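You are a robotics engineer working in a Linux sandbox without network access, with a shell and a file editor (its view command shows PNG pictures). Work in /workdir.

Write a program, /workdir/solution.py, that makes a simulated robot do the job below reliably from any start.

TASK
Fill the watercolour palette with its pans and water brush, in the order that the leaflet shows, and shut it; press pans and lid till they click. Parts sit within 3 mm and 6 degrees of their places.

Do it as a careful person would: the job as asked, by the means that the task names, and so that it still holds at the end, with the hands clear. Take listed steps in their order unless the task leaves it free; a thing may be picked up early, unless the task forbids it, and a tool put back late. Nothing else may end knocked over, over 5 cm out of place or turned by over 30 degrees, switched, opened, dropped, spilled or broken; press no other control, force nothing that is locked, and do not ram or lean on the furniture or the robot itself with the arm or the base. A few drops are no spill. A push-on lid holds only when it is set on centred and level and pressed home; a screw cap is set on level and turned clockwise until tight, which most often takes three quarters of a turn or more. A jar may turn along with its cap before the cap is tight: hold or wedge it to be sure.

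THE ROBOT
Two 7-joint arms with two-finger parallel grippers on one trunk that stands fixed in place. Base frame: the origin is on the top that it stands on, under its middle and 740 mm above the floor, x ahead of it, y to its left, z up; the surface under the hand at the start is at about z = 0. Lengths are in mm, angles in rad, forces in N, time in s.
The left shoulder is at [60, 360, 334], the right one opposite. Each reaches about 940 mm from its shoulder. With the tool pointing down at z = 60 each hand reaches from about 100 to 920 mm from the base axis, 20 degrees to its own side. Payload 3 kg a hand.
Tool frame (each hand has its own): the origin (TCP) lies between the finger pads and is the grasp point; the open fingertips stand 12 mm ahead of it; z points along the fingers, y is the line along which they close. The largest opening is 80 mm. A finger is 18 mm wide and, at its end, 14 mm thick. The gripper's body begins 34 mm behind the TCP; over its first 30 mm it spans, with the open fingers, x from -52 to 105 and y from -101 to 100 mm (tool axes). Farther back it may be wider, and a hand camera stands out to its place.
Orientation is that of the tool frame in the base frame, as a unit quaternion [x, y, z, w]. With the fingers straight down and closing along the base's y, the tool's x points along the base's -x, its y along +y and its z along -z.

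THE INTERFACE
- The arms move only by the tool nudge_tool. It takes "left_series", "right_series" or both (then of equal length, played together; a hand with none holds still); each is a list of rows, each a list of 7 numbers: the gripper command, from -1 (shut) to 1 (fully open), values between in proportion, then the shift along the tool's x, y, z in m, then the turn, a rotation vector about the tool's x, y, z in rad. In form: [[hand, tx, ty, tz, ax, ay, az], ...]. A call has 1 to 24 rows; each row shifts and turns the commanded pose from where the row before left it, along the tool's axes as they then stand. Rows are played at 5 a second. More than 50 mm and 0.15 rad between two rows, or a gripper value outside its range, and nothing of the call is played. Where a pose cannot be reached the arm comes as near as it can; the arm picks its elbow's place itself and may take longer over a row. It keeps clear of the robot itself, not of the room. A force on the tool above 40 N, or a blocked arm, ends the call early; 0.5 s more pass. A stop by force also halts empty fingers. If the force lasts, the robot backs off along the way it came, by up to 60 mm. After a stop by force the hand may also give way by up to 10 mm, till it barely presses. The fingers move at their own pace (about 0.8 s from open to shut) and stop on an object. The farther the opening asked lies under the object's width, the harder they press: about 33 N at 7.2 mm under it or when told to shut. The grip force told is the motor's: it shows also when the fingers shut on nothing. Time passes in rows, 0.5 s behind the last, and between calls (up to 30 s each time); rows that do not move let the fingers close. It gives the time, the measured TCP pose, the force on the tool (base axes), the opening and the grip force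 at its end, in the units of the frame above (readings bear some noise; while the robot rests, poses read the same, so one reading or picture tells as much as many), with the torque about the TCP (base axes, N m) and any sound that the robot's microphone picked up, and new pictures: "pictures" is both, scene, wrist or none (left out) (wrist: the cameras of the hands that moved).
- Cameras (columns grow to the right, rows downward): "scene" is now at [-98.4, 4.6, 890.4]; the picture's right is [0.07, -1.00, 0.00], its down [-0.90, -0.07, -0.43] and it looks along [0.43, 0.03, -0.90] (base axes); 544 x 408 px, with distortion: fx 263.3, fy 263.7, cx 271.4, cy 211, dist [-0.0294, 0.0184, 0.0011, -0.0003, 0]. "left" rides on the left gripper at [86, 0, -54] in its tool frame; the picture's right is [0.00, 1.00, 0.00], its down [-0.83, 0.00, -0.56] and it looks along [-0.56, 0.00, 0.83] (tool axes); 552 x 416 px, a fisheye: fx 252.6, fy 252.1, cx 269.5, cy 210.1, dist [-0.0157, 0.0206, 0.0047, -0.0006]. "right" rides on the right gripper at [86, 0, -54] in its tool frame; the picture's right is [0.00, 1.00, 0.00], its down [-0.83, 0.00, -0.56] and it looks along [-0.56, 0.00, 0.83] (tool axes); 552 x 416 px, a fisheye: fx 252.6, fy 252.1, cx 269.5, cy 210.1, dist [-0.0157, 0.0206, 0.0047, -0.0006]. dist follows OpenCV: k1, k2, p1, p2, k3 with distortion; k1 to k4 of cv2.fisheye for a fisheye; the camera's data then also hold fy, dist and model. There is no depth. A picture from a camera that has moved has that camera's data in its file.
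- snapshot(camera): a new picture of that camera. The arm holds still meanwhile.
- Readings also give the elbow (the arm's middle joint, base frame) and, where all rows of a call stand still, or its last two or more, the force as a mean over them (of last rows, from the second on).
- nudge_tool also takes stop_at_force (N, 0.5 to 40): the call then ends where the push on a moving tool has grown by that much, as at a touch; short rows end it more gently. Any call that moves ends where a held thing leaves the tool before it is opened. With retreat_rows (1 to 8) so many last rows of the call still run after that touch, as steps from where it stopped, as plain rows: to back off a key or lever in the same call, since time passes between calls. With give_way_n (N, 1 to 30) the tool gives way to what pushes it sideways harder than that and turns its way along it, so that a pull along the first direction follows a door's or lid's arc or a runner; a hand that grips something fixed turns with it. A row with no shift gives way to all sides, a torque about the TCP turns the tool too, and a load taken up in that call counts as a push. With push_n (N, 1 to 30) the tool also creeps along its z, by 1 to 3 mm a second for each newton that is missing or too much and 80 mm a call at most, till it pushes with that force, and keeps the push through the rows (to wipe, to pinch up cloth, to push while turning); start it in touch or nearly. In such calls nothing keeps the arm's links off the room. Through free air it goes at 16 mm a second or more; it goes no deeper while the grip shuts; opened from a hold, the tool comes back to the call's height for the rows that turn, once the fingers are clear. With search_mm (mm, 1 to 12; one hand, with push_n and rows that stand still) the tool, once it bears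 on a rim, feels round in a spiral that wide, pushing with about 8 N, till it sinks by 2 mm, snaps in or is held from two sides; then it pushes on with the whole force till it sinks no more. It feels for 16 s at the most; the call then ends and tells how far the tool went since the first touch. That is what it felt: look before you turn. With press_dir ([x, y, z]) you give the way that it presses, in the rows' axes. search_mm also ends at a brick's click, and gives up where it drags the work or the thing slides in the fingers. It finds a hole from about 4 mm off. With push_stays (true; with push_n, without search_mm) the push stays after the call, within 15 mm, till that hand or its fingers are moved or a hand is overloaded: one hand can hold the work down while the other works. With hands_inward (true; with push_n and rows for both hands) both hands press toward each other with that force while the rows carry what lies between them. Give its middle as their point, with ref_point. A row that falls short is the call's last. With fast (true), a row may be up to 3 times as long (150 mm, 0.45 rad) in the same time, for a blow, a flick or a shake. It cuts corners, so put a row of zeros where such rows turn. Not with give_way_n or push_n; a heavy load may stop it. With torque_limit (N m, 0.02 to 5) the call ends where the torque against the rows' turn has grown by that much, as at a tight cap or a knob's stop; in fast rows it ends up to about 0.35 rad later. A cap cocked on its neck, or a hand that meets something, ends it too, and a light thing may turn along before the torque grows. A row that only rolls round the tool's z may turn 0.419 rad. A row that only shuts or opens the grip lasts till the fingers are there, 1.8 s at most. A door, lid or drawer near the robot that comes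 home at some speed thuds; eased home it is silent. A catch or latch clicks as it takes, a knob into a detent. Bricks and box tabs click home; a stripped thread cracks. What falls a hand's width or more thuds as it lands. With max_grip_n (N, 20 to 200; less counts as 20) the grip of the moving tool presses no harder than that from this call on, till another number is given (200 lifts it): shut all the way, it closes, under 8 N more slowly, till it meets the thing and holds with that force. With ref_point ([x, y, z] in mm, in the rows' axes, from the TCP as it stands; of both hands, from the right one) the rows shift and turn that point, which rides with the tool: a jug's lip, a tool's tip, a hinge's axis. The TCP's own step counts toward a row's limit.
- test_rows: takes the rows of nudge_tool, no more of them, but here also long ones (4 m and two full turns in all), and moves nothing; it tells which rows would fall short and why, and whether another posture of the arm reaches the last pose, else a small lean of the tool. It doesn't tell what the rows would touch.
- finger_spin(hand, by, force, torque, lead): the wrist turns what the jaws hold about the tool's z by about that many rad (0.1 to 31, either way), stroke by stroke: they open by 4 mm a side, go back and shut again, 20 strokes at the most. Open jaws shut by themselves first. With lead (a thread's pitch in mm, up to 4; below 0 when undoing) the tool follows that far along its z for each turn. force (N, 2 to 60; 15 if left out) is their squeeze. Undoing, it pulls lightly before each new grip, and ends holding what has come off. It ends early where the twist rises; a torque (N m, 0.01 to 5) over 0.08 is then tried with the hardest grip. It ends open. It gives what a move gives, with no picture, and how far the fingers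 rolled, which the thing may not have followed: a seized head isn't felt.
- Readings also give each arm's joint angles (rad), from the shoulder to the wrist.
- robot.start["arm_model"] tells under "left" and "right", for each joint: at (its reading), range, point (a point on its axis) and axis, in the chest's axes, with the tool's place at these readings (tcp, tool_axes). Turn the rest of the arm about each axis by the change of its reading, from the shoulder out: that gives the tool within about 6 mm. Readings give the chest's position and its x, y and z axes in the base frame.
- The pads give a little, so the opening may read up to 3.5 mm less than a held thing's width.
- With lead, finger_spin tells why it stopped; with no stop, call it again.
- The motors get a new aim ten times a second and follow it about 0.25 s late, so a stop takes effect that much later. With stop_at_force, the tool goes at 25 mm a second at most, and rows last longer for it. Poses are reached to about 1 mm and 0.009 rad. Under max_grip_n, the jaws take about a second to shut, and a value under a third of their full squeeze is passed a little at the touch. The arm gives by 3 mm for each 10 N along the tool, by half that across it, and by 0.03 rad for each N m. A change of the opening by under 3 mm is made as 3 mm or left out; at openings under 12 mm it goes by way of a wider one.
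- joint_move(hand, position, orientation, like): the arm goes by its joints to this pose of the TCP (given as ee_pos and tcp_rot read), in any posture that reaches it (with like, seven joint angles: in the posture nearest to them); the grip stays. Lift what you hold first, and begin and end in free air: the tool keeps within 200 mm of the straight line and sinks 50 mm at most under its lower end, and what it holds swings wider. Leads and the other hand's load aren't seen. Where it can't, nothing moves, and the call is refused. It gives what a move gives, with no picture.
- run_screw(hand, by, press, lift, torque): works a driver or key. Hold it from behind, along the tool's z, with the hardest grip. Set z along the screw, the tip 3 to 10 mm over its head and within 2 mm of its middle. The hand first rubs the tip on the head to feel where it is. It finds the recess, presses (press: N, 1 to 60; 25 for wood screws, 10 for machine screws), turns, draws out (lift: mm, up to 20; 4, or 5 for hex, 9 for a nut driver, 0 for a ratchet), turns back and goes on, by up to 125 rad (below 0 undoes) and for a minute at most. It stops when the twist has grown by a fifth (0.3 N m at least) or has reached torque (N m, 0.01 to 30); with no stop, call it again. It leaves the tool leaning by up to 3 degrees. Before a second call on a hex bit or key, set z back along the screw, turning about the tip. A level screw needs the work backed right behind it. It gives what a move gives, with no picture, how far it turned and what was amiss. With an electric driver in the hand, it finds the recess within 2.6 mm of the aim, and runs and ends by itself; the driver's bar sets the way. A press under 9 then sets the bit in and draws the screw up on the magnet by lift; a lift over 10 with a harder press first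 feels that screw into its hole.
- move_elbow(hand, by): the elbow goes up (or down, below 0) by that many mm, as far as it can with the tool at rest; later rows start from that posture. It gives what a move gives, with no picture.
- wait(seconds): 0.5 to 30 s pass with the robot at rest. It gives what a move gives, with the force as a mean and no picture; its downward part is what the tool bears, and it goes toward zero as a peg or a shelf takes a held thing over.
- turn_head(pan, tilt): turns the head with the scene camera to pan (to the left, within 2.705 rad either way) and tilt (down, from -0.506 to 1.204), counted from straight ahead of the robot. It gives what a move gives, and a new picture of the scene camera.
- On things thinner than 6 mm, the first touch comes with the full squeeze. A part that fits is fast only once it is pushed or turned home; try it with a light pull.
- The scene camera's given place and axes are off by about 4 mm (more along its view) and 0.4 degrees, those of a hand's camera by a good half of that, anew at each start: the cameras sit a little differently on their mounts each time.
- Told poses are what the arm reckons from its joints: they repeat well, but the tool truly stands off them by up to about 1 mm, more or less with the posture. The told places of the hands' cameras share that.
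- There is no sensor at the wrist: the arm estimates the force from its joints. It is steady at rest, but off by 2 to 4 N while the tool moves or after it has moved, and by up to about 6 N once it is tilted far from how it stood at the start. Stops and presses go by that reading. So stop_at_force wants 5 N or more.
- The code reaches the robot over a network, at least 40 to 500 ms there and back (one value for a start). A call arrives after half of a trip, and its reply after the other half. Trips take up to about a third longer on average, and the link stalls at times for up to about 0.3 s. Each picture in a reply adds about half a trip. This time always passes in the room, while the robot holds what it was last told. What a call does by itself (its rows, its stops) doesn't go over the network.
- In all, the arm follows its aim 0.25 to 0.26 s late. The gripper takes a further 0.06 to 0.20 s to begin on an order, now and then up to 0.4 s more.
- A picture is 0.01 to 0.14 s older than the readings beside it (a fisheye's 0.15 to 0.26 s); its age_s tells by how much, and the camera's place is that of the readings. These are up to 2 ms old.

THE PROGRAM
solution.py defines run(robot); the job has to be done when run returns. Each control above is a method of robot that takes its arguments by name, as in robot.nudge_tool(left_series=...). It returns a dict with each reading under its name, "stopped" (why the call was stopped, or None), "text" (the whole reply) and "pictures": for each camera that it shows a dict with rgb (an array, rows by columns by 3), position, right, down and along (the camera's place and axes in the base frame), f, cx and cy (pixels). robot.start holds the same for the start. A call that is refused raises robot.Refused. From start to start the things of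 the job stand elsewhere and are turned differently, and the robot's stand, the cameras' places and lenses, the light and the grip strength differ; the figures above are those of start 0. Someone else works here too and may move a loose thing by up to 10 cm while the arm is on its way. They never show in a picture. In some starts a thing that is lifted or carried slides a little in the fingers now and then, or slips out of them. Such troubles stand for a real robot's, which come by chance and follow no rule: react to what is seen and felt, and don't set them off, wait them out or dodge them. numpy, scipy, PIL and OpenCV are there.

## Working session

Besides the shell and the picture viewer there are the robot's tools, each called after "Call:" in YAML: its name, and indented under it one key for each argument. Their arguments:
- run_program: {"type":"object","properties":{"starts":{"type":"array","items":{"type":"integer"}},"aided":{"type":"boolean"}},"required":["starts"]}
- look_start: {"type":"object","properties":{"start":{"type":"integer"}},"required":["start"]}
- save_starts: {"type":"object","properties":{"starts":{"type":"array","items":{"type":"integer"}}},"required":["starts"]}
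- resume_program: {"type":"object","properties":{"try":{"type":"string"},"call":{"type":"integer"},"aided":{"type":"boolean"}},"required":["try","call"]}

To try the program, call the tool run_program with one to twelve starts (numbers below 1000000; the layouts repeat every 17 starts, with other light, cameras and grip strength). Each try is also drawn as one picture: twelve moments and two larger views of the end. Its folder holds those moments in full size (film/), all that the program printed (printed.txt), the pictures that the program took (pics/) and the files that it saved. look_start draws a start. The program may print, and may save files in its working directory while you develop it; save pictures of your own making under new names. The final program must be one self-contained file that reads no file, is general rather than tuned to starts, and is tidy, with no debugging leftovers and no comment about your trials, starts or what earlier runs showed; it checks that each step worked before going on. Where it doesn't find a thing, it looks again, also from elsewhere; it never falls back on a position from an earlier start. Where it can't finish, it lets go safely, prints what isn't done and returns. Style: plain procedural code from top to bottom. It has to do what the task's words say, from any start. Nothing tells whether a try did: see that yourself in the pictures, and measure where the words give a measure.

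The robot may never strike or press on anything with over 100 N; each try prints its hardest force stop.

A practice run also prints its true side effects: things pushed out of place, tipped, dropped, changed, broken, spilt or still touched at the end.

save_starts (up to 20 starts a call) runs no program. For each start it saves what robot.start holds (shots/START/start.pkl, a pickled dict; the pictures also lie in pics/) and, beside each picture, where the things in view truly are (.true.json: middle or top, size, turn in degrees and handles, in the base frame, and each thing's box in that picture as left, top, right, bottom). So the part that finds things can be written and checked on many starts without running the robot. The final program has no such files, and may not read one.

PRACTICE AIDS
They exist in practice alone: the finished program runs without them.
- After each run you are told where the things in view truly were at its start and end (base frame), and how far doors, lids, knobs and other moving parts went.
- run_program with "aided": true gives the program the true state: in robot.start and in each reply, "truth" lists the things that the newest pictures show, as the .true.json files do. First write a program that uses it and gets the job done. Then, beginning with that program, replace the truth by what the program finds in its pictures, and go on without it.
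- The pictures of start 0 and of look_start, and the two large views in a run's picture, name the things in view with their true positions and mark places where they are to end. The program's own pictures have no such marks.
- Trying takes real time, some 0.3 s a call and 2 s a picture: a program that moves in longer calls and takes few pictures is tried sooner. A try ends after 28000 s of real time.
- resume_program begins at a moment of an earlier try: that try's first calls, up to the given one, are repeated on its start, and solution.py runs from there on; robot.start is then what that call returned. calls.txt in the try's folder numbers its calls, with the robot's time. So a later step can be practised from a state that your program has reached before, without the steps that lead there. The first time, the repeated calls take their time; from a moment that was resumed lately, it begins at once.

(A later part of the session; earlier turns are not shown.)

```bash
            fell_off = 0 < outside.max() < 30 and (outside > 0) * np.sign([x, y]) @ [np.cos(yaw), np.sin(yaw)] > 0.5
            weights.append(2 if fell_off else 0.1 * (outside.max() < 30))
    frames, weights = np.array(frames), np.array(weights)
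    for view in views:
        weights[paint_area(view, frames) > 150] *= 0.05
    lookouts = []
    for x, y, yaw in product(np.arange(-200, 161, 60), np.arange(-300, 301, 75), np.arange(8) * np.pi / 4):
        tool = frame(apply(job.board, (x, y, 125)), turn([0, 0, yaw]) @ DOWN)
        if room(job, tool, hand_points(OPEN)) > 15:
            view = dict(moved_view(job.view, tool @ np.linalg.inv(job.view['tool'])), tool=tool, opening=OPEN)
            lookouts += [(arm, tool, paint_area(view, frames) > 150) for arm in (RIGHT, FAR) if strain(arm, tool) < 0.3]
    for _ in range(30):
        if not set(wanted) & set(missing(job)):
            return
        gains = [weights[seen].sum() * (1 if arm is job.arm else 0.6) for arm, _, seen in lookouts]
        arm, tool, seen = lookouts.pop(int(np.argmax(gains)))
        use_arm(job, arm)
        job.opening = OPEN
        way = route(job, pose_for(arm, tool))
        print('lookout', arm.hand, np.round(pose_for(arm, tool), 1), round(max(gains), 1), way is not None)  # dev
        if way is not None:
            move(job, way)
            weights[seen] *= 0.15
            view = look(job)
            for name in missing(job):
                job.places[name] = find_thing(job, [view], name)
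                print('  ', name, brief(job.places[name]))  # dev


# ---------------------------------------------------------------- handling things

def approach(job, name):
    """Chooses arm and grip, and brings the open hand over the thing. Returns the grip."""
    plans = pick_plans(job, name)
    for arm in {id(plan[1]): plan[1] for plan in plans}.values():
        for cost, _, pose, opening, grip, home in islice((plan for plan in plans if plan[1] is arm), 20):
            use_arm(job, arm)
            job.opening = opening
            if route(job, backed(pose, 65), [pose]) and (home is None or route(job, lifted(home, 30), [home])):
                print('plan', name, 'RFN'[[a is arm for a in ARMS].index(True)], round(cost, 2), np.round(pose, 2), opening, None if home is None else np.round(home, 2))  # dev
                if name == 'lid':
                    travel(job, lifted(home, 30))
                    if not refit(job, [look(job)], 'palette'):
                        raise RuntimeError('the palette has been moved')
                travel(job, backed(pose, 65))
                return grip
    raise RuntimeError(f'there is no way to take {name}')


def pick_up(job, name):
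    """Takes a thing and lifts it. False if it no longer lay as it had been seen, and nothing was touched."""
    grip, views = approach(job, name), []
    roll = np.linalg.inv(job.places[name]) @ tool_frame(job.pose) @ frame((0, 0, 65)) @ grip
    for back in (25, 0):
        views.append(look(job))
        if not refit(job, views, name):
            return False
        tool = job.places[name] @ roll @ np.linalg.inv(grip)
        pose = pose_for(job.arm, tool)
        if (np.abs(pose[3:] - job.pose[3:]).max() > 0.3 or strain(job.arm, tool) == np.inf
                or room(job, tool, hand_points(job.opening), obstacles(job, name)) < 0.5):
            return False
        job.failures.append(tool[:3, 1])
        aim(job, backed(pose, back), **({} if back else {'stop_at_force': 12}))
    set_fingers(job, 0)
    if width(job) < 0.7 * SIZES[name].min():
        raise RuntimeError(f'the fingers missed {name}')
    job.held, job.source = name, job.places[name] @ roll
    job.grip = np.linalg.inv(measured(job)) @ job.source
    job.grip[1, 3] = 0
    if abs(grip[1, 0]) > 0.99 and abs(width(job) + 1 - SIZES[name][0]) < 1.5:
        across = job.grip[:3, 0] * np.sign(job.grip[1, 0])
        job.grip[:3, :3] = turn(np.cross(across, [0, 1, 0])) @ job.grip[:3, :3]
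    elif name in PANS:
        job.grip[2, 3] = min(job.grip[2, 3], 9)
    print('   held', name, width(job), brief(job.grip))  # dev
    job.places[name] = None
    move(job, [backed(job.pose, 8), raised(backed(job.pose, 8), loaded_points(job))])
    return True


def let_go(job, opening):
    """Opens the fingers where they are, and lifts the hand clear."""
    job.held = None
    set_fingers(job, opening)
    move(job, [lifted(job.pose, 8), raised(lifted(job.pose, 8), loaded_points(job), TRAVEL_HEIGHT + 15)])


def put_down(job):
    """Sets the held thing down where it can be taken afresh."""
    name = job.held
    for cost, pose in islice(ways_down(job), 25):
        way = route(job, raised(pose, loaded_points(job)), [pose])
        if way is not None:
            print('down', name, round(cost, 2), np.round(pose, 2))  # dev
            move(job, way + [lifted(pose, 10)])
            with suppress(RuntimeError):
                aim(job, pose, stop_at_force=8)
            T = measured(job) @ job.grip
            let_go(job, min(OPEN, width(job) + 9))
            tip = tilt_to(T[:3, 2]) * (T[2, 2] > 0.7)
            job.places[name] = frame(T[:3, 3], turn(-tip) @ T[:3, :3])
            refit(job, [look(job)], name)
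            return
    raise RuntimeError(f'there is no place to set {name} down')


def watch(job):
    """Measures the palette and the held thing in one picture."""
    view = look(job)
    fit_grip(job, view)
    if not refit(job, [view], 'palette'):
        raise RuntimeError('the palette has been moved')


def press(job):
    """Pushes down till something clicks or the force is firm, then eases off."""
    for _ in range(6):
        if job.clicked or job.reading[job.arm.hand + '_force'][2] > 28:
            break
        move(job, [lifted(job.pose, -2.5)])
        print('   press', job.reading[job.arm.hand + '_ee_pos'], job.reading[job.arm.hand + '_force'], job.clicked)  # dev
    move(job, [lifted(job.pose, measured(job)[2, 3] - job.pose[2])])


def sink_in(job, seat):
    """Lowers a pan or the lid, and feels about till it sinks past the rim."""
    name = job.held
    rim = 4.0 if name in PANS else 7.0
    offsets = [(0, 0, 0)] * (2 if name in PANS else 1) + [(0, 1, 0), (0, -1, 0), (0.8, 0, 0), (-0.8, 0, 0)]
    offsets += [(0, 0, 0.012), (0, 0, -0.012), (0, 2, 0), (0, -2, 0), *product((1.1, -1.1), (1.1, -1.1), (0,))]
    for x, y, yaw in offsets:
        pose = home_pose(job, job.arm, name, job.grip, seat @ level(x, y, 0, yaw))
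        for gap in (rim + 3.5, rim + 1.8, rim - 3.3):
            aim(job, lifted(pose, gap))
        gap = measured(job)[2, 3] - pose[2]
        print('   sink', (x, y, yaw), np.round(pose_for(job.arm, measured(job)) - pose, 3), job.reading[job.arm.hand + '_force'])  # dev
        if job.clicked or gap < rim - 1.5:
            return
        if name in PANS:
            view = look(job)
            refit(job, [view], 'palette')
            fit_grip(job, view, job.places['palette'][2, 3] + HOMES[name][2] + rim)
        move(job, [lifted(job.pose, gap - rim + 9)])
        if name in PANS and not fits_well(job.grip):
            break
    raise RuntimeError(f'{name} did not sink into its place')


def take_home(job):
    """Carries the held thing to the palette and leaves it there. False if this grip or arm won't do."""
    name = job.held
    if name not in PANS or fits_well(job.grip):
        fit_grip(job, look(job))
    for _, pose, seat in ways_home(job, job.arm, name, job.grip):
        way = route(job, raised(pose, loaded_points(job)), [pose])
        if way is not None:
            break
    else:
        return False
    move(job, way)
    for gap in (10, 7) if name in PANS else (12, 2):
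        if name == 'lid':
            fit_grip(job, look(job))
        else:
            watch(job)
        if name in PANS and not fits_well(job.grip):
            return False
        aim(job, lifted(home_pose(job, job.arm, name, job.grip, seat), gap + 9 * (name == 'lid')), stop_at_force=15)
    job.clicked = False
    if name == 'brush':
        watch(job)
        aim(job, home_pose(job, job.arm, name, job.grip, seat))
    else:
        sink_in(job, seat)
        press(job)
    let_go(job, min(OPEN, SIZES[name][0] + (20 if name == 'lid' else 6 if name == 'brush' else 8)))
    job.places[name] = job.places['palette'] @ seat @ frame(axes=turn([0, -np.arcsin(seat[0, 2] * np.sign(seat[0, 0])), 0]))
    return True


def sits_home(job, name):
    """Looks whether a thing lies in its place in the palette."""
    views = [look(job)]
    if name != 'lid' and not refit(job, views, 'palette') or not refit(job, views, name):
        return False
    T = np.linalg.inv(job.places['palette'] @ frame(HOMES[name])) @ job.places[name]
    print('   sits', name, brief(T))  # dev
    return np.abs(T[:2, 3]).max() < 2.5 and abs(T[2, 3]) < 4 and abs(T[0, 0]) > 0.997 and T[2, 2] > 0.99


def press_with_fingertips(job, name):
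    """Presses on a thing that lies in its place. True if it clicks or already lies as deep as it goes."""
    top = job.places['palette'] @ frame(HOMES[name]) @ frame((0, 0, SIZES[name][2] / 2 + 12))
    pose = np.r_[top[:3, 3], 0, 0, job.pose[5]]
    job.opening = 0
    travel(job, lifted(pose, 20))
    aim(job, lifted(pose, 9))
    aim(job, lifted(pose, -1.5))
    gap = measured(job)[2, 3] - pose[2]
    print('   fingertips', gap)  # dev
    if gap < 2.8:
        press(job)
    move(job, [lifted(job.pose, 35)])
    return job.clicked or gap < 1.5


def recover(job):
    """After a mishap: lifts the hand, and sets down what it still holds."""
    if job.held and width(job) < 0.7 * SIZES[job.held].min():
        job.held = None
    with suppress(RuntimeError):
        move(job, [raised(lifted(job.pose, 8), loaded_points(job))])
    if job.held:
        put_down(job)


def bring_home(job, name):
    """Takes one thing to its place, by way of the board where it needs another grip or arm."""
    job.failures = []
    for _ in range(14):
        try:
            if job.places[name] is None or job.places['palette'] is None:
                search(job, survey(job), [name, 'palette'])
            if job.places[name] is None or job.places['palette'] is None:
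                break
            if not pick_up(job, name):
                continue
            if not take_home(job):
                put_down(job)
                job.failures = []
            elif sits_home(job, name) and (job.clicked or name == 'brush' or press_with_fingertips(job, name)):
                del job.places[name]
                job.done.append(name)
                print('DONE', name, job.reading['t'])  # dev
                return
        except RuntimeError as trouble:
            print(f'{name}: {trouble}; looking again')
            recover(job)
            job.places[name] = None
    raise RuntimeError(f'{name} could not be brought home')


# ---------------------------------------------------------------- the job

def run(robot):
    job = SimpleNamespace(robot=robot, reading=robot.start, arm=RIGHT, opening=OPEN, mounts={}, clicked=False,
                          leaflet=None, board=None, hues=None, rests=[], held=None, done=[],
                          places=dict.fromkeys(['palette', 'lid', 'brush', *PANS]))
    try:
        job.pose = pose_for(RIGHT, measured(job))
        move(job, [np.r_[350, job.pose[1:]]])
        swing(job, FAR, PARK['left'], PARK_JOINTS)
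        job.arm = RIGHT
        job.pose = pose_for(RIGHT, measured(job))
        search(job, survey(job), list(job.places))
        if job.places['brush'] is not None:
            job.rests = [(job.places['brush'] @ frame((0, y, -9.5)), REST) for y in (REST_Y, -REST_Y)]
        for name in ORDER:
            bring_home(job, name)
    except (RuntimeError, robot.Refused) as trouble:
        print(f'Stopped: {trouble}')
    with suppress(RuntimeError, robot.Refused):
        if job.held:
            recover(job)
        job.opening = OPEN
        move(job, [raised(job.pose, loaded_points(job), 2 * TRAVEL_HEIGHT)])
    left = [name for name in ORDER if name not in job.done]
    print('Not done: ' + ', '.join(left) if left else 'The palette is filled and shut.')
E
cat > brief.py <<'E'


def brief(T):
    if T is None: return None
    tilt = tilt_to(T[:3, 2])
    return '(%.1f %.1f %.1f | %.1f %.1f yaw %.1f)' % (*T[:3, 3], *np.degrees(tilt[:2]), np.degrees(heading(turn(-tilt) @ T[:3, :3])))
np.set_printoptions(suppress=True, linewidth=200)
E
cat > build.sh <<'E'
#!/bin/bash
cd /workdir/dev
if [ "$1" = final ]; then cat parts/*.py | grep -v '# dev$' > ../solution.py; else cat parts/*.py brief.py rec.py > ../solution.py; fi
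python -m py_compile ../solution.py; wc -l ../solution.py
E
chmod +x build.sh; ./build.sh
python - <<'E'
p='/workdir/dev/lib.py'; s=open(p).read()
s=s.replace("sorted(glob.glob('/workdir/dev/parts/*.py')))","sorted(glob.glob('/workdir/dev/parts/*.py'))+['/workdir/dev/brief.py'])")
s=s[:s.index('def cviews')]+'''def corrected(v,m): return moved_view(v,frame(v['tool'][:3,:3]@m))
def cviews(run):
    vs=views(run); out={}
    for h in ('left','right'):
        ms=[m for m in (mount_error(v) for v in [v for v in vs if v['hand']==h and v['opening']>79][:4]) if m is not None]
        out[h]=np.median(ms,0) if ms else np.zeros(3)
    return [corrected(v,out[v['hand']]) for v in vs]
HUES=dict(zip(PANS,np.radians([50,24,1,-27,-93,-145,121])))
def newjob(**k):
    return SimpleNamespace(**dict(dict(arm=RIGHT,opening=OPEN,leaflet=None,board=None,hues=HUES,barrel_first=True,rests=[],held=None,done=[],failures=[],places=dict.fromkeys(['palette','lid','brush',*PANS])),**k))
'''
open(p,'w').write(s)
E
cat > t6.py <<'E'
# planner on the true layouts
from lib import *
import json,time,sys
def layout(s):
    th={}
    for c in ['scene','right','left']:
        for t in json.load(open(f'/workdir/shots/{s}/pics/000_{c}.true.json'))['things']: th.setdefault((t['name'],tuple(t['centre'])),t)
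    g=lambda n:[t for k,t in sorted(th.items()) if k[0].endswith(n)]
    B=g('board')[0]['centre']; L=g('leaflet')[0]
    job=newjob(board=level(B[0],B[1],3,0),leaflet=leaflet_frame(L['centre'][0]-96,np.radians(L['yaw']+90),0.47,L['centre'][1]))
    job.places.update(palette=level(B[0]-80,B[1],11,0),lid=level(B[0]+20,B[1],16,0),brush=level(B[0]+96,B[1],24,0))
    job.rests=[(job.places['brush'] @ frame((0, y, -9.5)), REST) for y in (REST_Y, -REST_Y)]
    for n,t in zip(PANS,g(' pan')):
        R=turn([0,0,np.radians(t['yaw']-90)]); c=np.array(t['centre'],float); d=c[:2]-B[:2]
        if t['tilt']:
            out=np.r_[np.eye(2)[(np.abs(d)-BOARD[:2]/2).argmax()]*np.sign(d),0]
            R=turn(np.cross(UP,out)*np.radians(t['tilt']))@R
        job.places[n]=frame(c,R)
    return job
if __name__=='__main__':
  for s in map(int,sys.argv[1:]):
    job=layout(s); print('==',s)
    for n in ORDER:
        t0=time.time(); P=pick_plans(job,n)
        if not P: print(n,brief(job.places[n]),'NONE'); continue
        c,arm,pose,o,grip,home=P[0]
        ex=''
        if home is None:
            j=SimpleNamespace(**vars(job)); j.arm=arm; j.held=n; j.grip=grip; j.source=job.places[n]; j.pose=pose; j.reading={arm.hand+'_gripper_width':o-15}
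            w=next(ways_down(j)); ex='down %.1f %s'%(w[0],w[1])
        else: ex='home %s'%home
        print(n,brief(job.places[n]),len(P),'RFN'[[a is arm for a in ARMS].index(True)],'%.1f'%c,pose,o,ex,'%.1fs'%(time.time()-t0))
        job.done.append(n); del job.places[n]
E
python t6.py 0 2 5
```

```text
1316 ../solution.py
== 0
pan 1 (228.0 308.0 12.0 | -0.0 0.0 yaw 6.0) 60 R 2.3 [228.   308.    21.38  -0.02   0.17   3.25] 34 down -0.7 [265.   300.    22.38   0.     0.17   3.14] 0.8s
pan 2 (235.0 -87.0 12.0 | -0.0 0.0 yaw 66.0) 60 R 0.4 [235.   -87.    23.     0.    -0.    -0.42] 39 home [267.8  190.    29.     0.    -0.     1.57] 0.6s
pan 3 (244.0 -33.0 12.0 | -0.0 -0.0 yaw 111.0) 60 R 0.0 [244.   -33.    23.     0.    -0.     0.37] 45 home [267.8  165.    29.     0.    -0.     1.57] 0.6s
pan 4 (355.0 -3.0 12.0 | -0.0 -0.0 yaw 165.0) 60 R 0.0 [355.    -3.    23.     0.    -0.     1.31] 45 home [267.8  140.    29.     0.    -0.     1.57] 0.6s
pan 5 (396.0 329.0 12.0 | -0.0 -0.0 yaw 135.0) 60 R 0.1 [396.   329.    23.     0.    -0.     0.79] 45 home [267.8  115.    29.     0.    -0.     1.57] 0.6s
pan 6 (436.0 247.0 12.0 | -0.0 -0.0 yaw 172.0) 60 R 2.3 [436.   247.    21.38   0.17  -0.02   1.43] 45 down -0.6 [265.   -20.    22.38   0.17  -0.     1.57] 1.0s
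pan 7 (446.0 296.0 12.0 | -0.0 0.0 yaw 13.0) 60 R 1.8 [446.   296.    20.     0.    -0.     0.23] 34 down -0.7 [265. -20.  21.   0.  -0.   0.] 0.9s
brush (436.0 140.0 24.0 | -0.0 0.0 yaw 0.0) 60 R -0.1 [436.   140.    32.5    0.    -0.     1.57] 30 home [243.   140.    36.3    0.     0.     1.57] 1.6s
lid (360.0 140.0 16.0 | -0.0 0.0 yaw 0.0) 57 R 0.0 [360.   140.    27.     0.    -0.     1.57] 80 home [260.   140.    30.     0.    -0.     1.57] 0.1s
== 2
pan 1 (199.0 312.0 10.0 | -0.0 -90.0 yaw 95.0) 20 R 7.9 [199.   312.9   20.32  -0.08   0.35   3.13] 45 down 4.5 [265.   350.    26.85   0.35  -0.     1.57] 0.5s
pan 2 (206.0 -16.0 10.0 | -0.0 -14.0 yaw -24.0) 60 R 0.7 [203.34 -16.    20.67   0.    -0.24   4.29] 39 home [267.8  240.    29.     0.    -0.     1.57] 0.6s
pan 3 (244.0 47.0 12.0 | 0.0 0.0 yaw -109.0) 60 R 0.0 [244.    47.    23.     0.    -0.     2.81] 45 home [267.8  215.    29.     0.    -0.     1.57] 0.6s
pan 4 (363.0 -20.0 12.0 | 0.0 0.0 yaw -102.0) 60 R 0.0 [363.   -20.    23.     0.    -0.     2.93] 45 home [267.8  190.    29.     0.    -0.     1.57] 0.6s
pan 5 (374.0 69.0 12.0 | -0.0 0.0 yaw 5.0) 60 R 0.0 [374.    69.    23.     0.    -0.     1.66] 45 home [267.8  165.    29.     0.    -0.     1.57] 0.7s
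pan 6 (399.0 322.0 12.0 | 0.0 0.0 yaw -110.0) 60 R 0.0 [399.   322.    23.     0.    -0.     2.79] 45 home [267.8  140.    29.     0.    -0.     1.57] 0.6s
pan 7 (475.0 310.0 10.0 | -0.0 15.0 yaw -53.0) 60 R 3.4 [477.68 310.    20.     0.1   -0.07   0.28] 50 down -0.4 [265.    30.    23.35   0.35  -0.     1.57] 1.1s
brush (436.0 190.0 24.0 | -0.0 0.0 yaw 0.0) 60 R -0.1 [436.   190.    32.5    0.    -0.     1.57] 30 home [243.   190.    36.3    0.     0.     1.57] 1.5s
lid (360.0 190.0 16.0 | -0.0 0.0 yaw 0.0) 60 R 0.0 [360.   190.    27.     0.    -0.     1.57] 80 home [260.   190.    30.     0.    -0.     1.57] 0.1s
== 5
pan 1 (203.0 552.0 9.0 | -0.0 -27.0 yaw -68.0) 60 N 3.8 [196.94 552.    20.9   -0.13  -0.14   3.5 ] 45 down 0.5 [265.   550.    26.35  -0.35   0.     4.71] 0.8s
pan 2 (206.0 193.0 10.0 | -0.0 -14.0 yaw -23.0) 60 R 2.2 [203.73 193.    19.1    0.07  -0.08  -0.39] 34 down 0.7 [365.   230.    22.38   0.     0.17   0.  ] 0.8s
pan 3 (287.0 213.0 12.0 | -0.0 0.0 yaw 63.0) 60 N 1.2 [287.   213.    23.     0.    -0.    -0.47] 45 home [267.8  415.    29.     0.    -0.     1.57] 0.6s
pan 4 (415.0 562.0 12.0 | -0.0 -0.0 yaw 139.0) 60 F 2.7 [415.   562.    20.     0.    -0.     0.86] 45 down -0.2 [365.   230.    21.     0.    -0.    -1.57] 0.7s
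pan 5 (439.0 212.0 12.0 | 0.0 0.0 yaw -7.0) 60 R 1.8 [439.   212.    20.     0.    -0.    -0.12] 34 down -0.6 [265. 230.  21.   0.  -0.   0.] 0.9s
pan 6 (449.0 511.0 12.0 | -0.0 0.0 yaw 58.0) 60 F 3.4 [449.   511.    24.38  -0.09  -0.15  -0.56] 45 down -0.4 [385.   230.    25.38  -0.17   0.    -1.57] 0.9s
pan 7 (462.0 572.0 12.0 | 0.0 0.0 yaw -105.0) 60 F 2.7 [462.   572.    20.     0.    -0.    -0.26] 45 down -0.6 [365.   230.    21.     0.    -0.    -1.57] 0.9s
brush (436.0 390.0 24.0 | -0.0 0.0 yaw 0.0) 60 N 2.2 [434.33 390.    33.74  -0.18  -0.17   1.56] 30 home [245.92 390.    43.88  -0.18   0.3    1.6 ] 0.8s
lid (360.0 390.0 16.0 | -0.0 0.0 yaw 0.0) 25 N 1.9 [360.   420.    28.38  -0.17  -0.     1.57] 80 home [260.   420.    31.38  -0.17  -0.     1.57] 0.1s
```

```bash
cd /workdir/dev; wc -l parts/*; python t6.py 1 3 4 6 7 8 9 10 11 12 13 14 15 16 | awk '/==/ || /NONE/ || / [RFN] [3-9]\.[0-9] / || / [RFN] 1[0-9]\.[0-9] / || /down [2-9]/ || (/^(brush|lid)/ && !/ R -?0\.[0-9] /)' | cut -c1-170
```

```text
   51 parts/00_head.py
   64 parts/10_geo.py
  162 parts/20_cam.py
   91 parts/30_models.py
  286 parts/40_find.py
  193 parts/50_move.py
  122 parts/60_plan.py
  320 parts/70_steps.py
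 1289 total
== 1
pan 6 (402.0 483.0 9.0 | -27.0 0.0 yaw -154.0) 60 F 3.6 [402.   489.06  20.9   -0.15   0.15  -1.15] 45 down -0.5 [265.    80.    26.35   0.35  -0.    -1.57] 1.0s
== 3
== 4
pan 7 (476.0 98.0 10.0 | -0.0 13.0 yaw 35.0) 60 R 3.4 [478.33  98.    20.09   0.09  -0.11   0.25] 43 down -0.5 [265.    30.    23.35   0.    -0.35   0.  ] 1.3s
== 6
pan 1 (199.0 376.0 10.0 | -0.0 -90.0 yaw 84.0) 24 R 7.9 [199.   374.92  20.3    0.1    0.35   3.16] 45 down 4.8 [305.    30.    26.85   0.35  -0.     1.57] 0.5s
pan 6 (454.0 316.0 12.0 | -0.0 -0.0 yaw 143.0) 60 R 3.0 [454.   316.    21.38   0.09  -0.15   0.58] 50 down -0.5 [265.    30.    22.38   0.17  -0.     1.57] 1.0s
== 7
pan 1 (208.0 433.0 10.0 | -0.0 -26.0 yaw 94.0) 18 N 5.4 [203.19 433.    19.87  -0.05   0.24   3.2 ] 45 down 0.9 [285.   153.75  26.2    0.35  -0.     1.57] 0.7s
== 8
== 9
== 10
pan 1 (203.0 523.0 9.0 | -0.0 -26.0 yaw 108.0) 58 N 3.6 [198.46 523.    18.31  -0.11  -0.12   0.29] 45 down 0.5 [305.   550.    23.35  -0.35   0.     1.57] 0.9s
pan 6 (472.0 400.0 10.0 | -0.0 30.0 yaw -86.0) 12 F 4.1 [477.45 400.    19.43   0.03   0.     0.06] 45 down 0.0 [385.   228.11  25.29  -0.35   0.    -1.57] 1.1s
pan 7 (476.0 513.0 9.0 | -0.0 14.0 yaw 11.0) 20 F 3.6 [478.5  513.    19.05   0.07  -0.1    0.18] 34 down -0.4 [285.   230.    23.35   0.     0.35  -3.14] 1.0s
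brush (436.0 390.0 24.0 | -0.0 0.0 yaw 0.0) 60 R 2.2 [436.   334.    33.88   0.17  -0.     1.57] 30 home [245.92 334.    43.88   0.18   0.3    1.54] 0.8s
lid (360.0 390.0 16.0 | -0.0 0.0 yaw 0.0) 25 N 1.9 [360.   420.    28.38  -0.17  -0.     1.57] 80 home [260.   420.    31.38  -0.17  -0.     1.57] 0.1s
== 11
pan 7 (475.0 415.0 10.0 | -0.0 30.0 yaw 109.0) 17 F 4.3 [480.18 415.    18.97  -0.01   0.17  -0.02] 50 down -0.2 [285.   230.    23.35   0.     0.35  -3.14] 1.1s
brush (436.0 390.0 24.0 | -0.0 0.0 yaw 0.0) 60 R 2.2 [436.   334.    33.88   0.17  -0.     1.57] 30 home [245.92 334.    43.88   0.18   0.3    1.54] 0.8s
lid (360.0 390.0 16.0 | -0.0 0.0 yaw 0.0) 25 N 1.9 [360.   420.    28.38  -0.17  -0.     1.57] 80 home [260.   420.    31.38  -0.17  -0.     1.57] 0.1s
== 12
pan 1 (242.0 419.0 12.0 | 0.0 0.0 yaw -125.0) 60 R 3.0 [242.   419.    21.38   0.1    0.14  -0.61] 45 down 0.1 [325.   330.    22.38  -0.17   0.     1.57] 0.6s
pan 3 (308.0 423.0 11.0 | -21.0 0.0 yaw 106.0) 60 N 3.1 [308.   425.87  18.47  -0.37  -0.     1.85] 34 down -0.6 [305.   350.    21.     0.    -0.     3.14] 0.7s
== 13
== 14
pan 7 (477.0 376.0 9.0 | -0.0 13.0 yaw -151.0) 60 R 3.7 [480.14 376.    22.62   0.33  -0.39   3.61] 34 down -0.3 [325.   230.    26.98  -0.    -0.7    3.14] 1.1s
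brush (436.0 390.0 24.0 | -0.0 0.0 yaw 0.0) 60 R 2.2 [436.   334.    33.88   0.17  -0.     1.57] 30 home [245.92 334.    43.88   0.18   0.3    1.54] 0.8s
lid (360.0 390.0 16.0 | -0.0 0.0 yaw 0.0) 25 N 1.9 [360.   420.    28.38  -0.17  -0.     1.57] 80 home [260.   420.    31.38  -0.17  -0.     1.57] 0.1s
== 15
== 16
pan 1 (204.0 507.0 9.0 | -0.0 -14.0 yaw 55.0) 60 N 3.7 [200.77 507.    21.96  -0.28  -0.04   0.92] 34 down -0.1 [345.   130.    26.35  -0.    -0.35   3.14] 0.7s
```

Call:
run_program:
  starts: [0]
  aided: true

```text
start 0: the program ran to its end; ended at 505 s after 408 calls; force stops 0; side effects: none; picture: runs/011_start0/film.png
truly, at the start (base frame, mm): water brush middle [436.0, 140.0, 24.0], turned -180.0 degrees; watercolour pan middle [235.0, -87.0, 12.0], turned 156.0 degrees; watercolour pan middle [228.0, 308.0, 12.0], turned 96.0 degrees; watercolour pan middle [244.0, -33.0, 12.0], turned -159.0 degrees; watercolour pan middle [396.0, 329.0, 12.0], turned -135.0 degrees; watercolour pan middle [355.0, -3.0, 12.0], turned -105.0 degrees; watercolour pan middle [446.0, 296.0, 12.0], turned 103.0 degrees; watercolour pan middle [436.0, 247.0, 12.0], turned -98.0 degrees; palette lid middle [360.0, 140.0, 16.0], turned -90.0 degrees; pocket palette leaflet middle [613.0, 56.0, 133.0], turned -91.0 degrees; small board middle [340.0, 140.0, 12.0], turned -90.0 degrees; watercolour palette middle [260.0, 140.0, 11.0], turned -90.0 degrees; yellow t-shirt middle [310.0, -298.0, 18.0], its own corners (two of the hem, then the upper outer ends) [[355.0, -234.0, 1.0], [324.0, -174.0, 2.0], [250.0, -244.0, 44.0], [391.0, -228.0, 16.0]], the middle of its top edge [318.0, -383.0, 34.0], 29% lying open
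truly, at the end (base frame, mm): water brush middle [436.0, 140.0, 24.0], turned 180.0 degrees; watercolour pan middle [268.0, 190.0, 18.0], turned 90.0 degrees; watercolour pan middle [268.0, 140.0, 18.0], turned -90.0 degrees; watercolour pan middle [262.0, -44.0, 16.0], turned -72.0 degrees; watercolour pan middle [446.0, 296.0, 12.0], turned 103.0 degrees; watercolour pan middle [436.0, 247.0, 12.0], turned -98.0 degrees; palette lid middle [360.0, 140.0, 16.0], turned -90.0 degrees; watercolour palette middle [260.0, 140.0, 11.0], turned -90.0 degrees; small board middle [340.0, 140.0, 12.0], turned -90.0 degrees; yellow t-shirt middle [310.0, -298.0, 18.0], its own corners (two of the hem, then the upper outer ends) [[355.0, -234.0, 1.0], [324.0, -174.0, 2.0], [250.0, -244.0, 44.0], [391.0, -228.0, 16.0]], the middle of its top edge [318.0, -383.0, 34.0], 29% lying open; pocket palette leaflet middle [613.0, 56.0, 133.0], turned -91.0 degrees
0.7 23.7 | 0.7 0.0 yaw 1.0)
   pan 5 (261.0 -44.6 15.4 | -89.9 -3.3 yaw -177.9)
   pan 6 (442.6 295.7 11.9 | 0.0 0.0 yaw 14.1)
   pan 7 (433.6 247.3 11.8 | -0.0 0.0 yaw -6.4)
plan pan 5 R 4.42 [261.05 -44.6   25.99  -0.87  -0.03   1.61] 45 None
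   refit pan 5 0.02 None
   palette None
   lid (358.1 139.5 15.5 | -0.0 -0.1 yaw -0.1)
   brush (434.1 140.6 24.0 | 0.5 -0.0 yaw 0.4)
   pan 5 (261.3 -44.4 15.3 | -90.0 -2.8 yaw -178.2)
   pan 6 (443.0 295.9 12.1 | 0.0 0.0 yaw 14.3)
   pan 7 (433.6 246.9 11.9 | -0.0 0.0 yaw -8.4)
lookout right [437.9 139.7 128.2   0.   -0.    3.1] 33.5 True
   palette (260.4 139.7 10.0 | -0.0 0.1 yaw 0.3)
plan pan 5 R 4.42 [261.3  -44.37  25.92  -0.87  -0.03   1.6 ] 45 None
   refit pan 5 0.0 None
   palette (258.2 138.5 10.9 | -0.0 -0.0 yaw 0.5)
   lid (358.2 139.3 15.3 | -0.1 -2.1 yaw 0.3)
   brush (434.2 139.9 24.6 | 1.1 0.0 yaw 1.1)
   pan 5 None
   pan 6 (443.0 295.7 11.9 | 0.0 0.0 yaw 14.0)
   pan 7 (433.8 247.0 11.8 | -0.0 0.0 yaw -7.3)
lookout right [437.9 139.7 128.2   0.   -0.    3.1] 33.6 True
   pan 5 None
lookout right [137.9 138.8 128.1   0.   -0.    0. ] 24.2 True
   pan 5 (260.5 -42.8 15.5 | -90.0 -2.8 yaw -178.2)
plan pan 5 R 4.42 [260.46 -42.84  26.09  -0.87  -0.03   1.6 ] 45 None
   refit pan 5 0.17 None
   palette (258.1 138.6 10.9 | 0.0 -0.0 yaw 0.4)
   lid (358.5 139.3 15.3 | 0.2 -1.9 yaw 0.4)
   brush (434.5 140.3 24.2 | 0.7 0.0 yaw 1.0)
   pan 5 (261.3 -44.6 15.3 | -89.9 -3.5 yaw -177.8)
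   pan 6 (443.0 295.8 11.9 | -0.0 0.0 yaw 15.2)
   pan 7 (433.9 247.2 11.8 | -0.0 0.0 yaw -7.5)
plan pan 5 R 4.42 [261.29 -44.64  25.93  -0.87  -0.03   1.61] 45 None
   refit pan 5 0.15 None
   palette (258.5 138.7 11.0 | -0.0 0.0 yaw 0.2)
   lid (358.2 139.5 15.4 | -0.1 -1.0 yaw 0.5)
   brush (434.9 140.5 24.1 | 0.3 0.0 yaw 0.4)
   pan 5 (260.7 -44.6 15.3 | -90.0 -3.2 yaw -178.0)
   pan 6 (443.3 296.1 11.8 | 0.0 0.0 yaw 15.6)
   pan 7 (434.0 247.4 11.7 | -0.0 0.0 yaw -7.6)
plan pan 5 R 4.42 [260.72 -44.59  25.93  -0.87  -0.03   1.61] 45 None
   refit pan 5 0.08 None
   palette (258.7 138.5 11.5 | -0.1 0.1 yaw 0.3)
   lid (358.4 139.3 15.8 | -0.0 -0.2 yaw 0.4)
   brush (434.7 140.2 24.3 | 0.9 0.0 yaw 0.8)
   pan 5 (261.1 -44.7 15.5 | -89.9 -3.2 yaw -178.0)
   pan 6 (443.3 295.6 11.9 | 0.0 0.0 yaw 13.6)
   pan 7 (434.1 246.9 11.8 | -0.0 0.0 yaw -8.1)
plan pan 5 R 4.42 [261.15 -44.71  26.13  -0.87  -0.03   1.61] 45 None
   refit pan 5 0.06 None
Stopped: pan 5 could not be brought home
Not done: pan 5, pan 6, pan 7, brush, lid
```

```bash
cd /workdir/runs/011_start0; head -112 printed.txt | cut -c1-170
```

```text
mount right [[0.4, -0.3, -3.2], [0.2, -0.1, -3.5], [0.5, -0.6, -3.1], [0.2, -0.8, -3.4]]
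leaflet 13 (520.3 200.0 0.0 | -0.4 -64.2 yaw -0.4) [  50.   24.    1.  -28.  -93. -145.  120.] True
   palette (258.2 138.9 11.4 | -0.0 0.0 yaw 0.2)
   lid (358.3 139.3 15.6 | -0.2 -2.0 yaw 0.3)
   brush (434.1 140.0 24.4 | 1.0 -0.0 yaw 0.5)
   pan 1 (233.5 -88.4 12.0 | 0.0 -0.0 yaw 66.5)
   pan 2 (225.4 306.9 12.2 | -0.0 -0.0 yaw 6.4)
   pan 3 (242.3 -34.1 12.0 | 0.0 0.0 yaw 111.3)
   pan 4 (393.5 328.9 11.9 | -0.0 0.0 yaw 135.2)
   pan 5 (353.8 -3.7 11.9 | -0.0 0.0 yaw 167.0)
   pan 6 (442.9 295.6 11.9 | 0.0 0.0 yaw 11.8)
   pan 7 (433.6 246.9 11.8 | -0.0 0.0 yaw 172.1)
plan pan 1 R 0.44 [233.53 -88.35  23.05   0.    -0.    -0.41] 39 [265.85 213.97  29.41  -0.     0.     1.57]
   refit pan 1 1.0 (233.7 -87.0 12.0 | 0.0 0.0 yaw 65.5)
   refit pan 1 1.0 (233.9 -87.1 12.1 | 0.0 0.0 yaw 66.0)
   held pan 1 29.1 (0.2 0.0 11.3 | -0.0 179.9 yaw 90.0)
   grip pan 1 0.77 46 (-0.0 -0.8 -0.0 | 0.2 0.0 yaw 0.0)
   grip pan 1 0.65 39 (-0.0 -2.1 -0.0 | -1.8 0.0 yaw 0.0)
   refit palette 0.79 (260.5 139.3 11.3 | -0.1 -0.1 yaw 0.3)
   grip pan 1 0.97 58 (-0.0 -0.0 -0.0 | 0.2 0.0 yaw 0.0)
   refit palette 0.76 (260.5 139.5 11.2 | -0.0 -0.2 yaw 0.2)
   sink (0, 0, 0) [ 0.344 -0.576  3.317  0.005  0.003 -0.006] [-0.9, 0.1, 8.7]
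   refit palette 0.8 (260.5 139.8 11.0 | -0.0 -0.2 yaw 0.2)
   grip pan 1 0.67 40 (-0.0 0.5 0.5 | 0.6 0.0 yaw 0.0)
   sink (0, 0, 0) [-0.237  0.923  1.715  0.001  0.    -0.001] [-0.5, 3.8, 3.5]
   press [267.9, 213.6, 30.5] [-1.6, 1.3, 8.0] False
   press [268.0, 213.9, 29.4] [-1.8, -0.4, 12.4] True
   refit palette 0.73 (261.1 139.2 11.8 | -0.2 -0.1 yaw 0.4)
   refit pan 1 0.65 (268.5 214.9 18.5 | -0.0 0.0 yaw -179.4)
   sits pan 1 (0.1 0.6 -0.1 | 0.2 0.1 yaw -179.8)
DONE pan 1 98.1
plan pan 2 R 2.34 [225.44 306.93  21.61  -0.02   0.17   3.25] 34 None
   refit pan 2 1.0 (227.9 308.8 12.0 | 0.0 0.0 yaw 6.5)
   refit pan 2 1.0 (228.0 308.3 12.1 | 0.0 0.0 yaw 6.5)
   held pan 2 18.2 (1.2 0.0 8.8 | -0.2 -170.0 yaw 179.9)
down pan 2 -0.61 [262.74 299.16  21.85  -0.     0.17   3.15]
   refit pan 2 1.0 (262.9 299.1 12.0 | 0.0 -0.0 yaw 1.2)
plan pan 2 R 0.03 [262.88 299.1   23.03   0.    -0.     1.59] 45 [268.59 189.35  29.65  -0.    -0.     1.58]
   refit pan 2 1.0 (262.5 297.9 12.0 | 0.0 0.0 yaw 1.2)
   refit pan 2 1.0 (262.7 298.3 12.2 | -0.0 -0.0 yaw 1.0)
   held pan 2 29.1 (-0.2 0.0 10.4 | -0.0 179.8 yaw -90.0)
   grip pan 2 0.65 39 (0.0 0.5 0.0 | -0.7 0.0 yaw -0.0)
   grip pan 2 0.95 57 (-0.0 0.6 -0.0 | 2.1 -0.0 yaw 0.0)
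   refit palette 0.78 (260.3 138.7 11.1 | -0.2 -0.1 yaw 0.3)
   grip pan 2 0.67 40 (-0.0 -0.8 -0.0 | -4.1 -0.0 yaw 0.0)
   refit palette 0.75 (260.3 139.3 11.2 | 0.0 -0.2 yaw 0.2)
   sink (0, 0, 0) [0.092 0.395 1.329 0.001 0.004 0.003] [-0.5, -0.5, 3.5]
   press [268.1, 189.0, 29.8] [-1.1, -3.1, 8.4] False
   press [268.3, 189.3, 28.6] [-2.1, -3.7, 13.0] False
   press [268.1, 189.0, 28.5] [-2.4, -5.5, 16.7] True
   refit palette 0.78 (260.8 139.4 11.5 | -0.2 -0.1 yaw 0.3)
   refit pan 2 1.0 (268.4 189.9 18.5 | -0.0 0.0 yaw 1.1)
   sits pan 2 (0.0 0.4 0.1 | 0.2 0.1 yaw 0.9)
DONE pan 2 139.6
plan pan 3 R 0.03 [242.26 -34.15  23.     0.     0.     0.37] 45 [268.45 164.49  29.46  -0.    -0.     1.58]
   refit pan 3 1.0 (243.2 -33.4 12.0 | -0.0 0.0 yaw 112.4)
   refit pan 3 1.0 (243.3 -33.3 12.1 | -0.0 0.0 yaw 111.5)
   held pan 3 29.1 (0.3 0.0 10.7 | -0.0 -179.8 yaw 90.0)
   grip pan 3 1.0 60 (-0.0 -3.2 -0.0 | 0.2 0.0 yaw 0.0)
   grip pan 3 0.7 42 (0.0 -3.6 0.0 | -15.3 0.0 yaw 0.0)
   refit palette 0.79 (260.7 139.1 11.3 | -0.2 -0.1 yaw 0.3)
down pan 3 -0.39 [262.44 294.62  25.54  -0.17  -0.     1.58]
   refit pan 3 0.38 (261.4 298.8 12.0 | -0.0 -0.0 yaw -177.7)
plan pan 3 R 0.03 [261.43 298.78  23.02  -0.    -0.     1.61] 45 [268.35 164.22  29.27  -0.    -0.     1.58]
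   refit pan 3 0.38 (261.6 299.6 12.0 | -0.0 0.0 yaw 179.5)
   refit pan 3 0.33 (261.4 292.7 11.9 | 0.0 0.0 yaw 1.0)
plan pan 3 R 0.59 [261.44 292.66  22.95   0.     0.     4.73] 45 [268.35 164.22  29.27  -0.    -0.     1.58]
   refit pan 3 1.0 (260.8 294.1 12.0 | 0.0 0.0 yaw 1.1)
   refit pan 3 1.0 (260.8 293.6 12.2 | -0.0 -0.0 yaw 1.1)
   held pan 3 29.1 (0.2 0.0 10.1 | 0.0 179.8 yaw 90.0)
   grip pan 3 0.67 40 (-0.0 -0.2 -0.0 | 1.6 0.0 yaw 0.0)
   grip pan 3 0.68 41 (-0.0 -1.9 -0.0 | -4.9 0.0 yaw 0.0)
   refit palette 0.8 (260.3 139.1 11.2 | -0.3 -0.1 yaw 0.3)
   grip pan 3 0.65 39 (-0.0 1.0 -0.0 | 5.6 0.0 yaw 0.0)
   refit palette 0.74 (260.3 139.6 11.1 | -0.0 -0.1 yaw 0.3)
   sink (0, 0, 0) [-0.492  0.048  1.495 -0.003  0.002  0.001] [0.9, 2.7, 1.8]
   press [267.7, 163.5, 29.5] [0.0, 0.9, 7.3] False
   press [267.7, 163.6, 29.3] [-0.1, -0.5, 11.9] False
   press [267.8, 163.8, 28.4] [1.4, -1.5, 16.6] False
   press [267.8, 164.0, 28.4] [-0.5, -4.1, 23.7] True
   refit palette 0.74 (260.5 139.3 11.5 | -0.1 -0.1 yaw 0.3)
   refit pan 3 1.0 (267.8 164.3 18.5 | -0.0 0.0 yaw -179.9)
   sits pan 3 (-0.4 -0.1 -0.0 | 0.1 0.1 yaw 179.8)
DONE pan 3 199.2
plan pan 4 R 0.04 [393.5  328.88  22.92  -0.     0.     0.79] 45 [268.29 139.4   29.55  -0.    -0.     1.58]
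   refit pan 4 1.0 (395.5 328.6 12.0 | 0.0 -0.0 yaw 135.8)
   refit pan 4 1.0 (395.6 328.6 12.1 | -0.0 0.0 yaw 135.7)
   held pan 4 29.1 (0.9 0.0 10.6 | -0.0 -179.7 yaw 90.0)
   grip pan 4 0.67 40 (0.0 -1.1 0.0 | 1.0 0.0 yaw 0.0)
   grip pan 4 0.67 40 (-0.0 -1.9 -0.0 | -5.5 0.0 yaw 0.0)
   refit palette 0.79 (260.3 139.1 11.4 | -0.1 -0.1 yaw 0.3)
   grip pan 4 0.73 44 (-0.0 1.6 -0.0 | 6.7 -0.0 yaw -0.0)
   refit palette 0.79 (260.1 139.5 11.1 | -0.0 -0.1 yaw 0.3)
   sink (0, 0, 0) [ 0.622  0.308  1.277  0.004 -0.001 -0.002] [-0.5, 1.0, 4.2]
   press [268.6, 139.0, 29.9] [-1.8, -1.0, 9.4] False
   press [268.5, 139.1, 29.7] [-0.6, -0.2, 13.7] False
   press [268.1, 138.9, 28.7] [-1.6, -0.7, 17.4] True
   refit palette 0.77 (260.5 139.0 11.0 | -0.2 -0.1 yaw 0.2)
   refit pan 4 1.0 (268.3 139.2 18.5 | 0.0 0.0 yaw -179.7)
   sits pan 4 (0.1 0.2 0.5 | 0.2 0.1 yaw -180.0)
DONE pan 4 223.6
plan pan 5 R 0.03 [353.76  -3.73  22.86  -0.     0.     1.34] 45 [268.33 114.07  29.08  -0.    -0.     1.58]
   refit pan 5 1.0 (355.0 -4.2 12.0 | -0.0 0.0 yaw 165.3)
   refit pan 5 1.0 (354.8 -3.6 12.1 | 0.0 -0.0 yaw 164.5)
   held pan 5 29.1 (0.1 0.0 11.2 | 0.0 -179.8 yaw 90.0)
   grip pan 5 0.63 38 (-0.0 -1.1 -0.0 | 1.0 0.0 yaw 0.0)
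   grip pan 5 0.68 41 (-0.0 -0.4 -0.0 | -0.1 0.0 yaw 0.0)
   refit palette 0.77 (259.9 139.4 11.1 | 0.0 -0.1 yaw 0.2)
   grip pan 5 0.8 48 (0.0 -5.3 0.0 | -19.9 0.0 yaw 0.0)
   refit palette 0.75 (259.9 139.4 10.7 | 0.0 -0.1 yaw 0.3)
down pan 5 -0.43 [263.47 -23.26  26.13  -0.35  -0.     1.58]
   refit pan 5 0.29 (264.3 -26.3 20.0 | 54.9 11.3 yaw -2.3)
```

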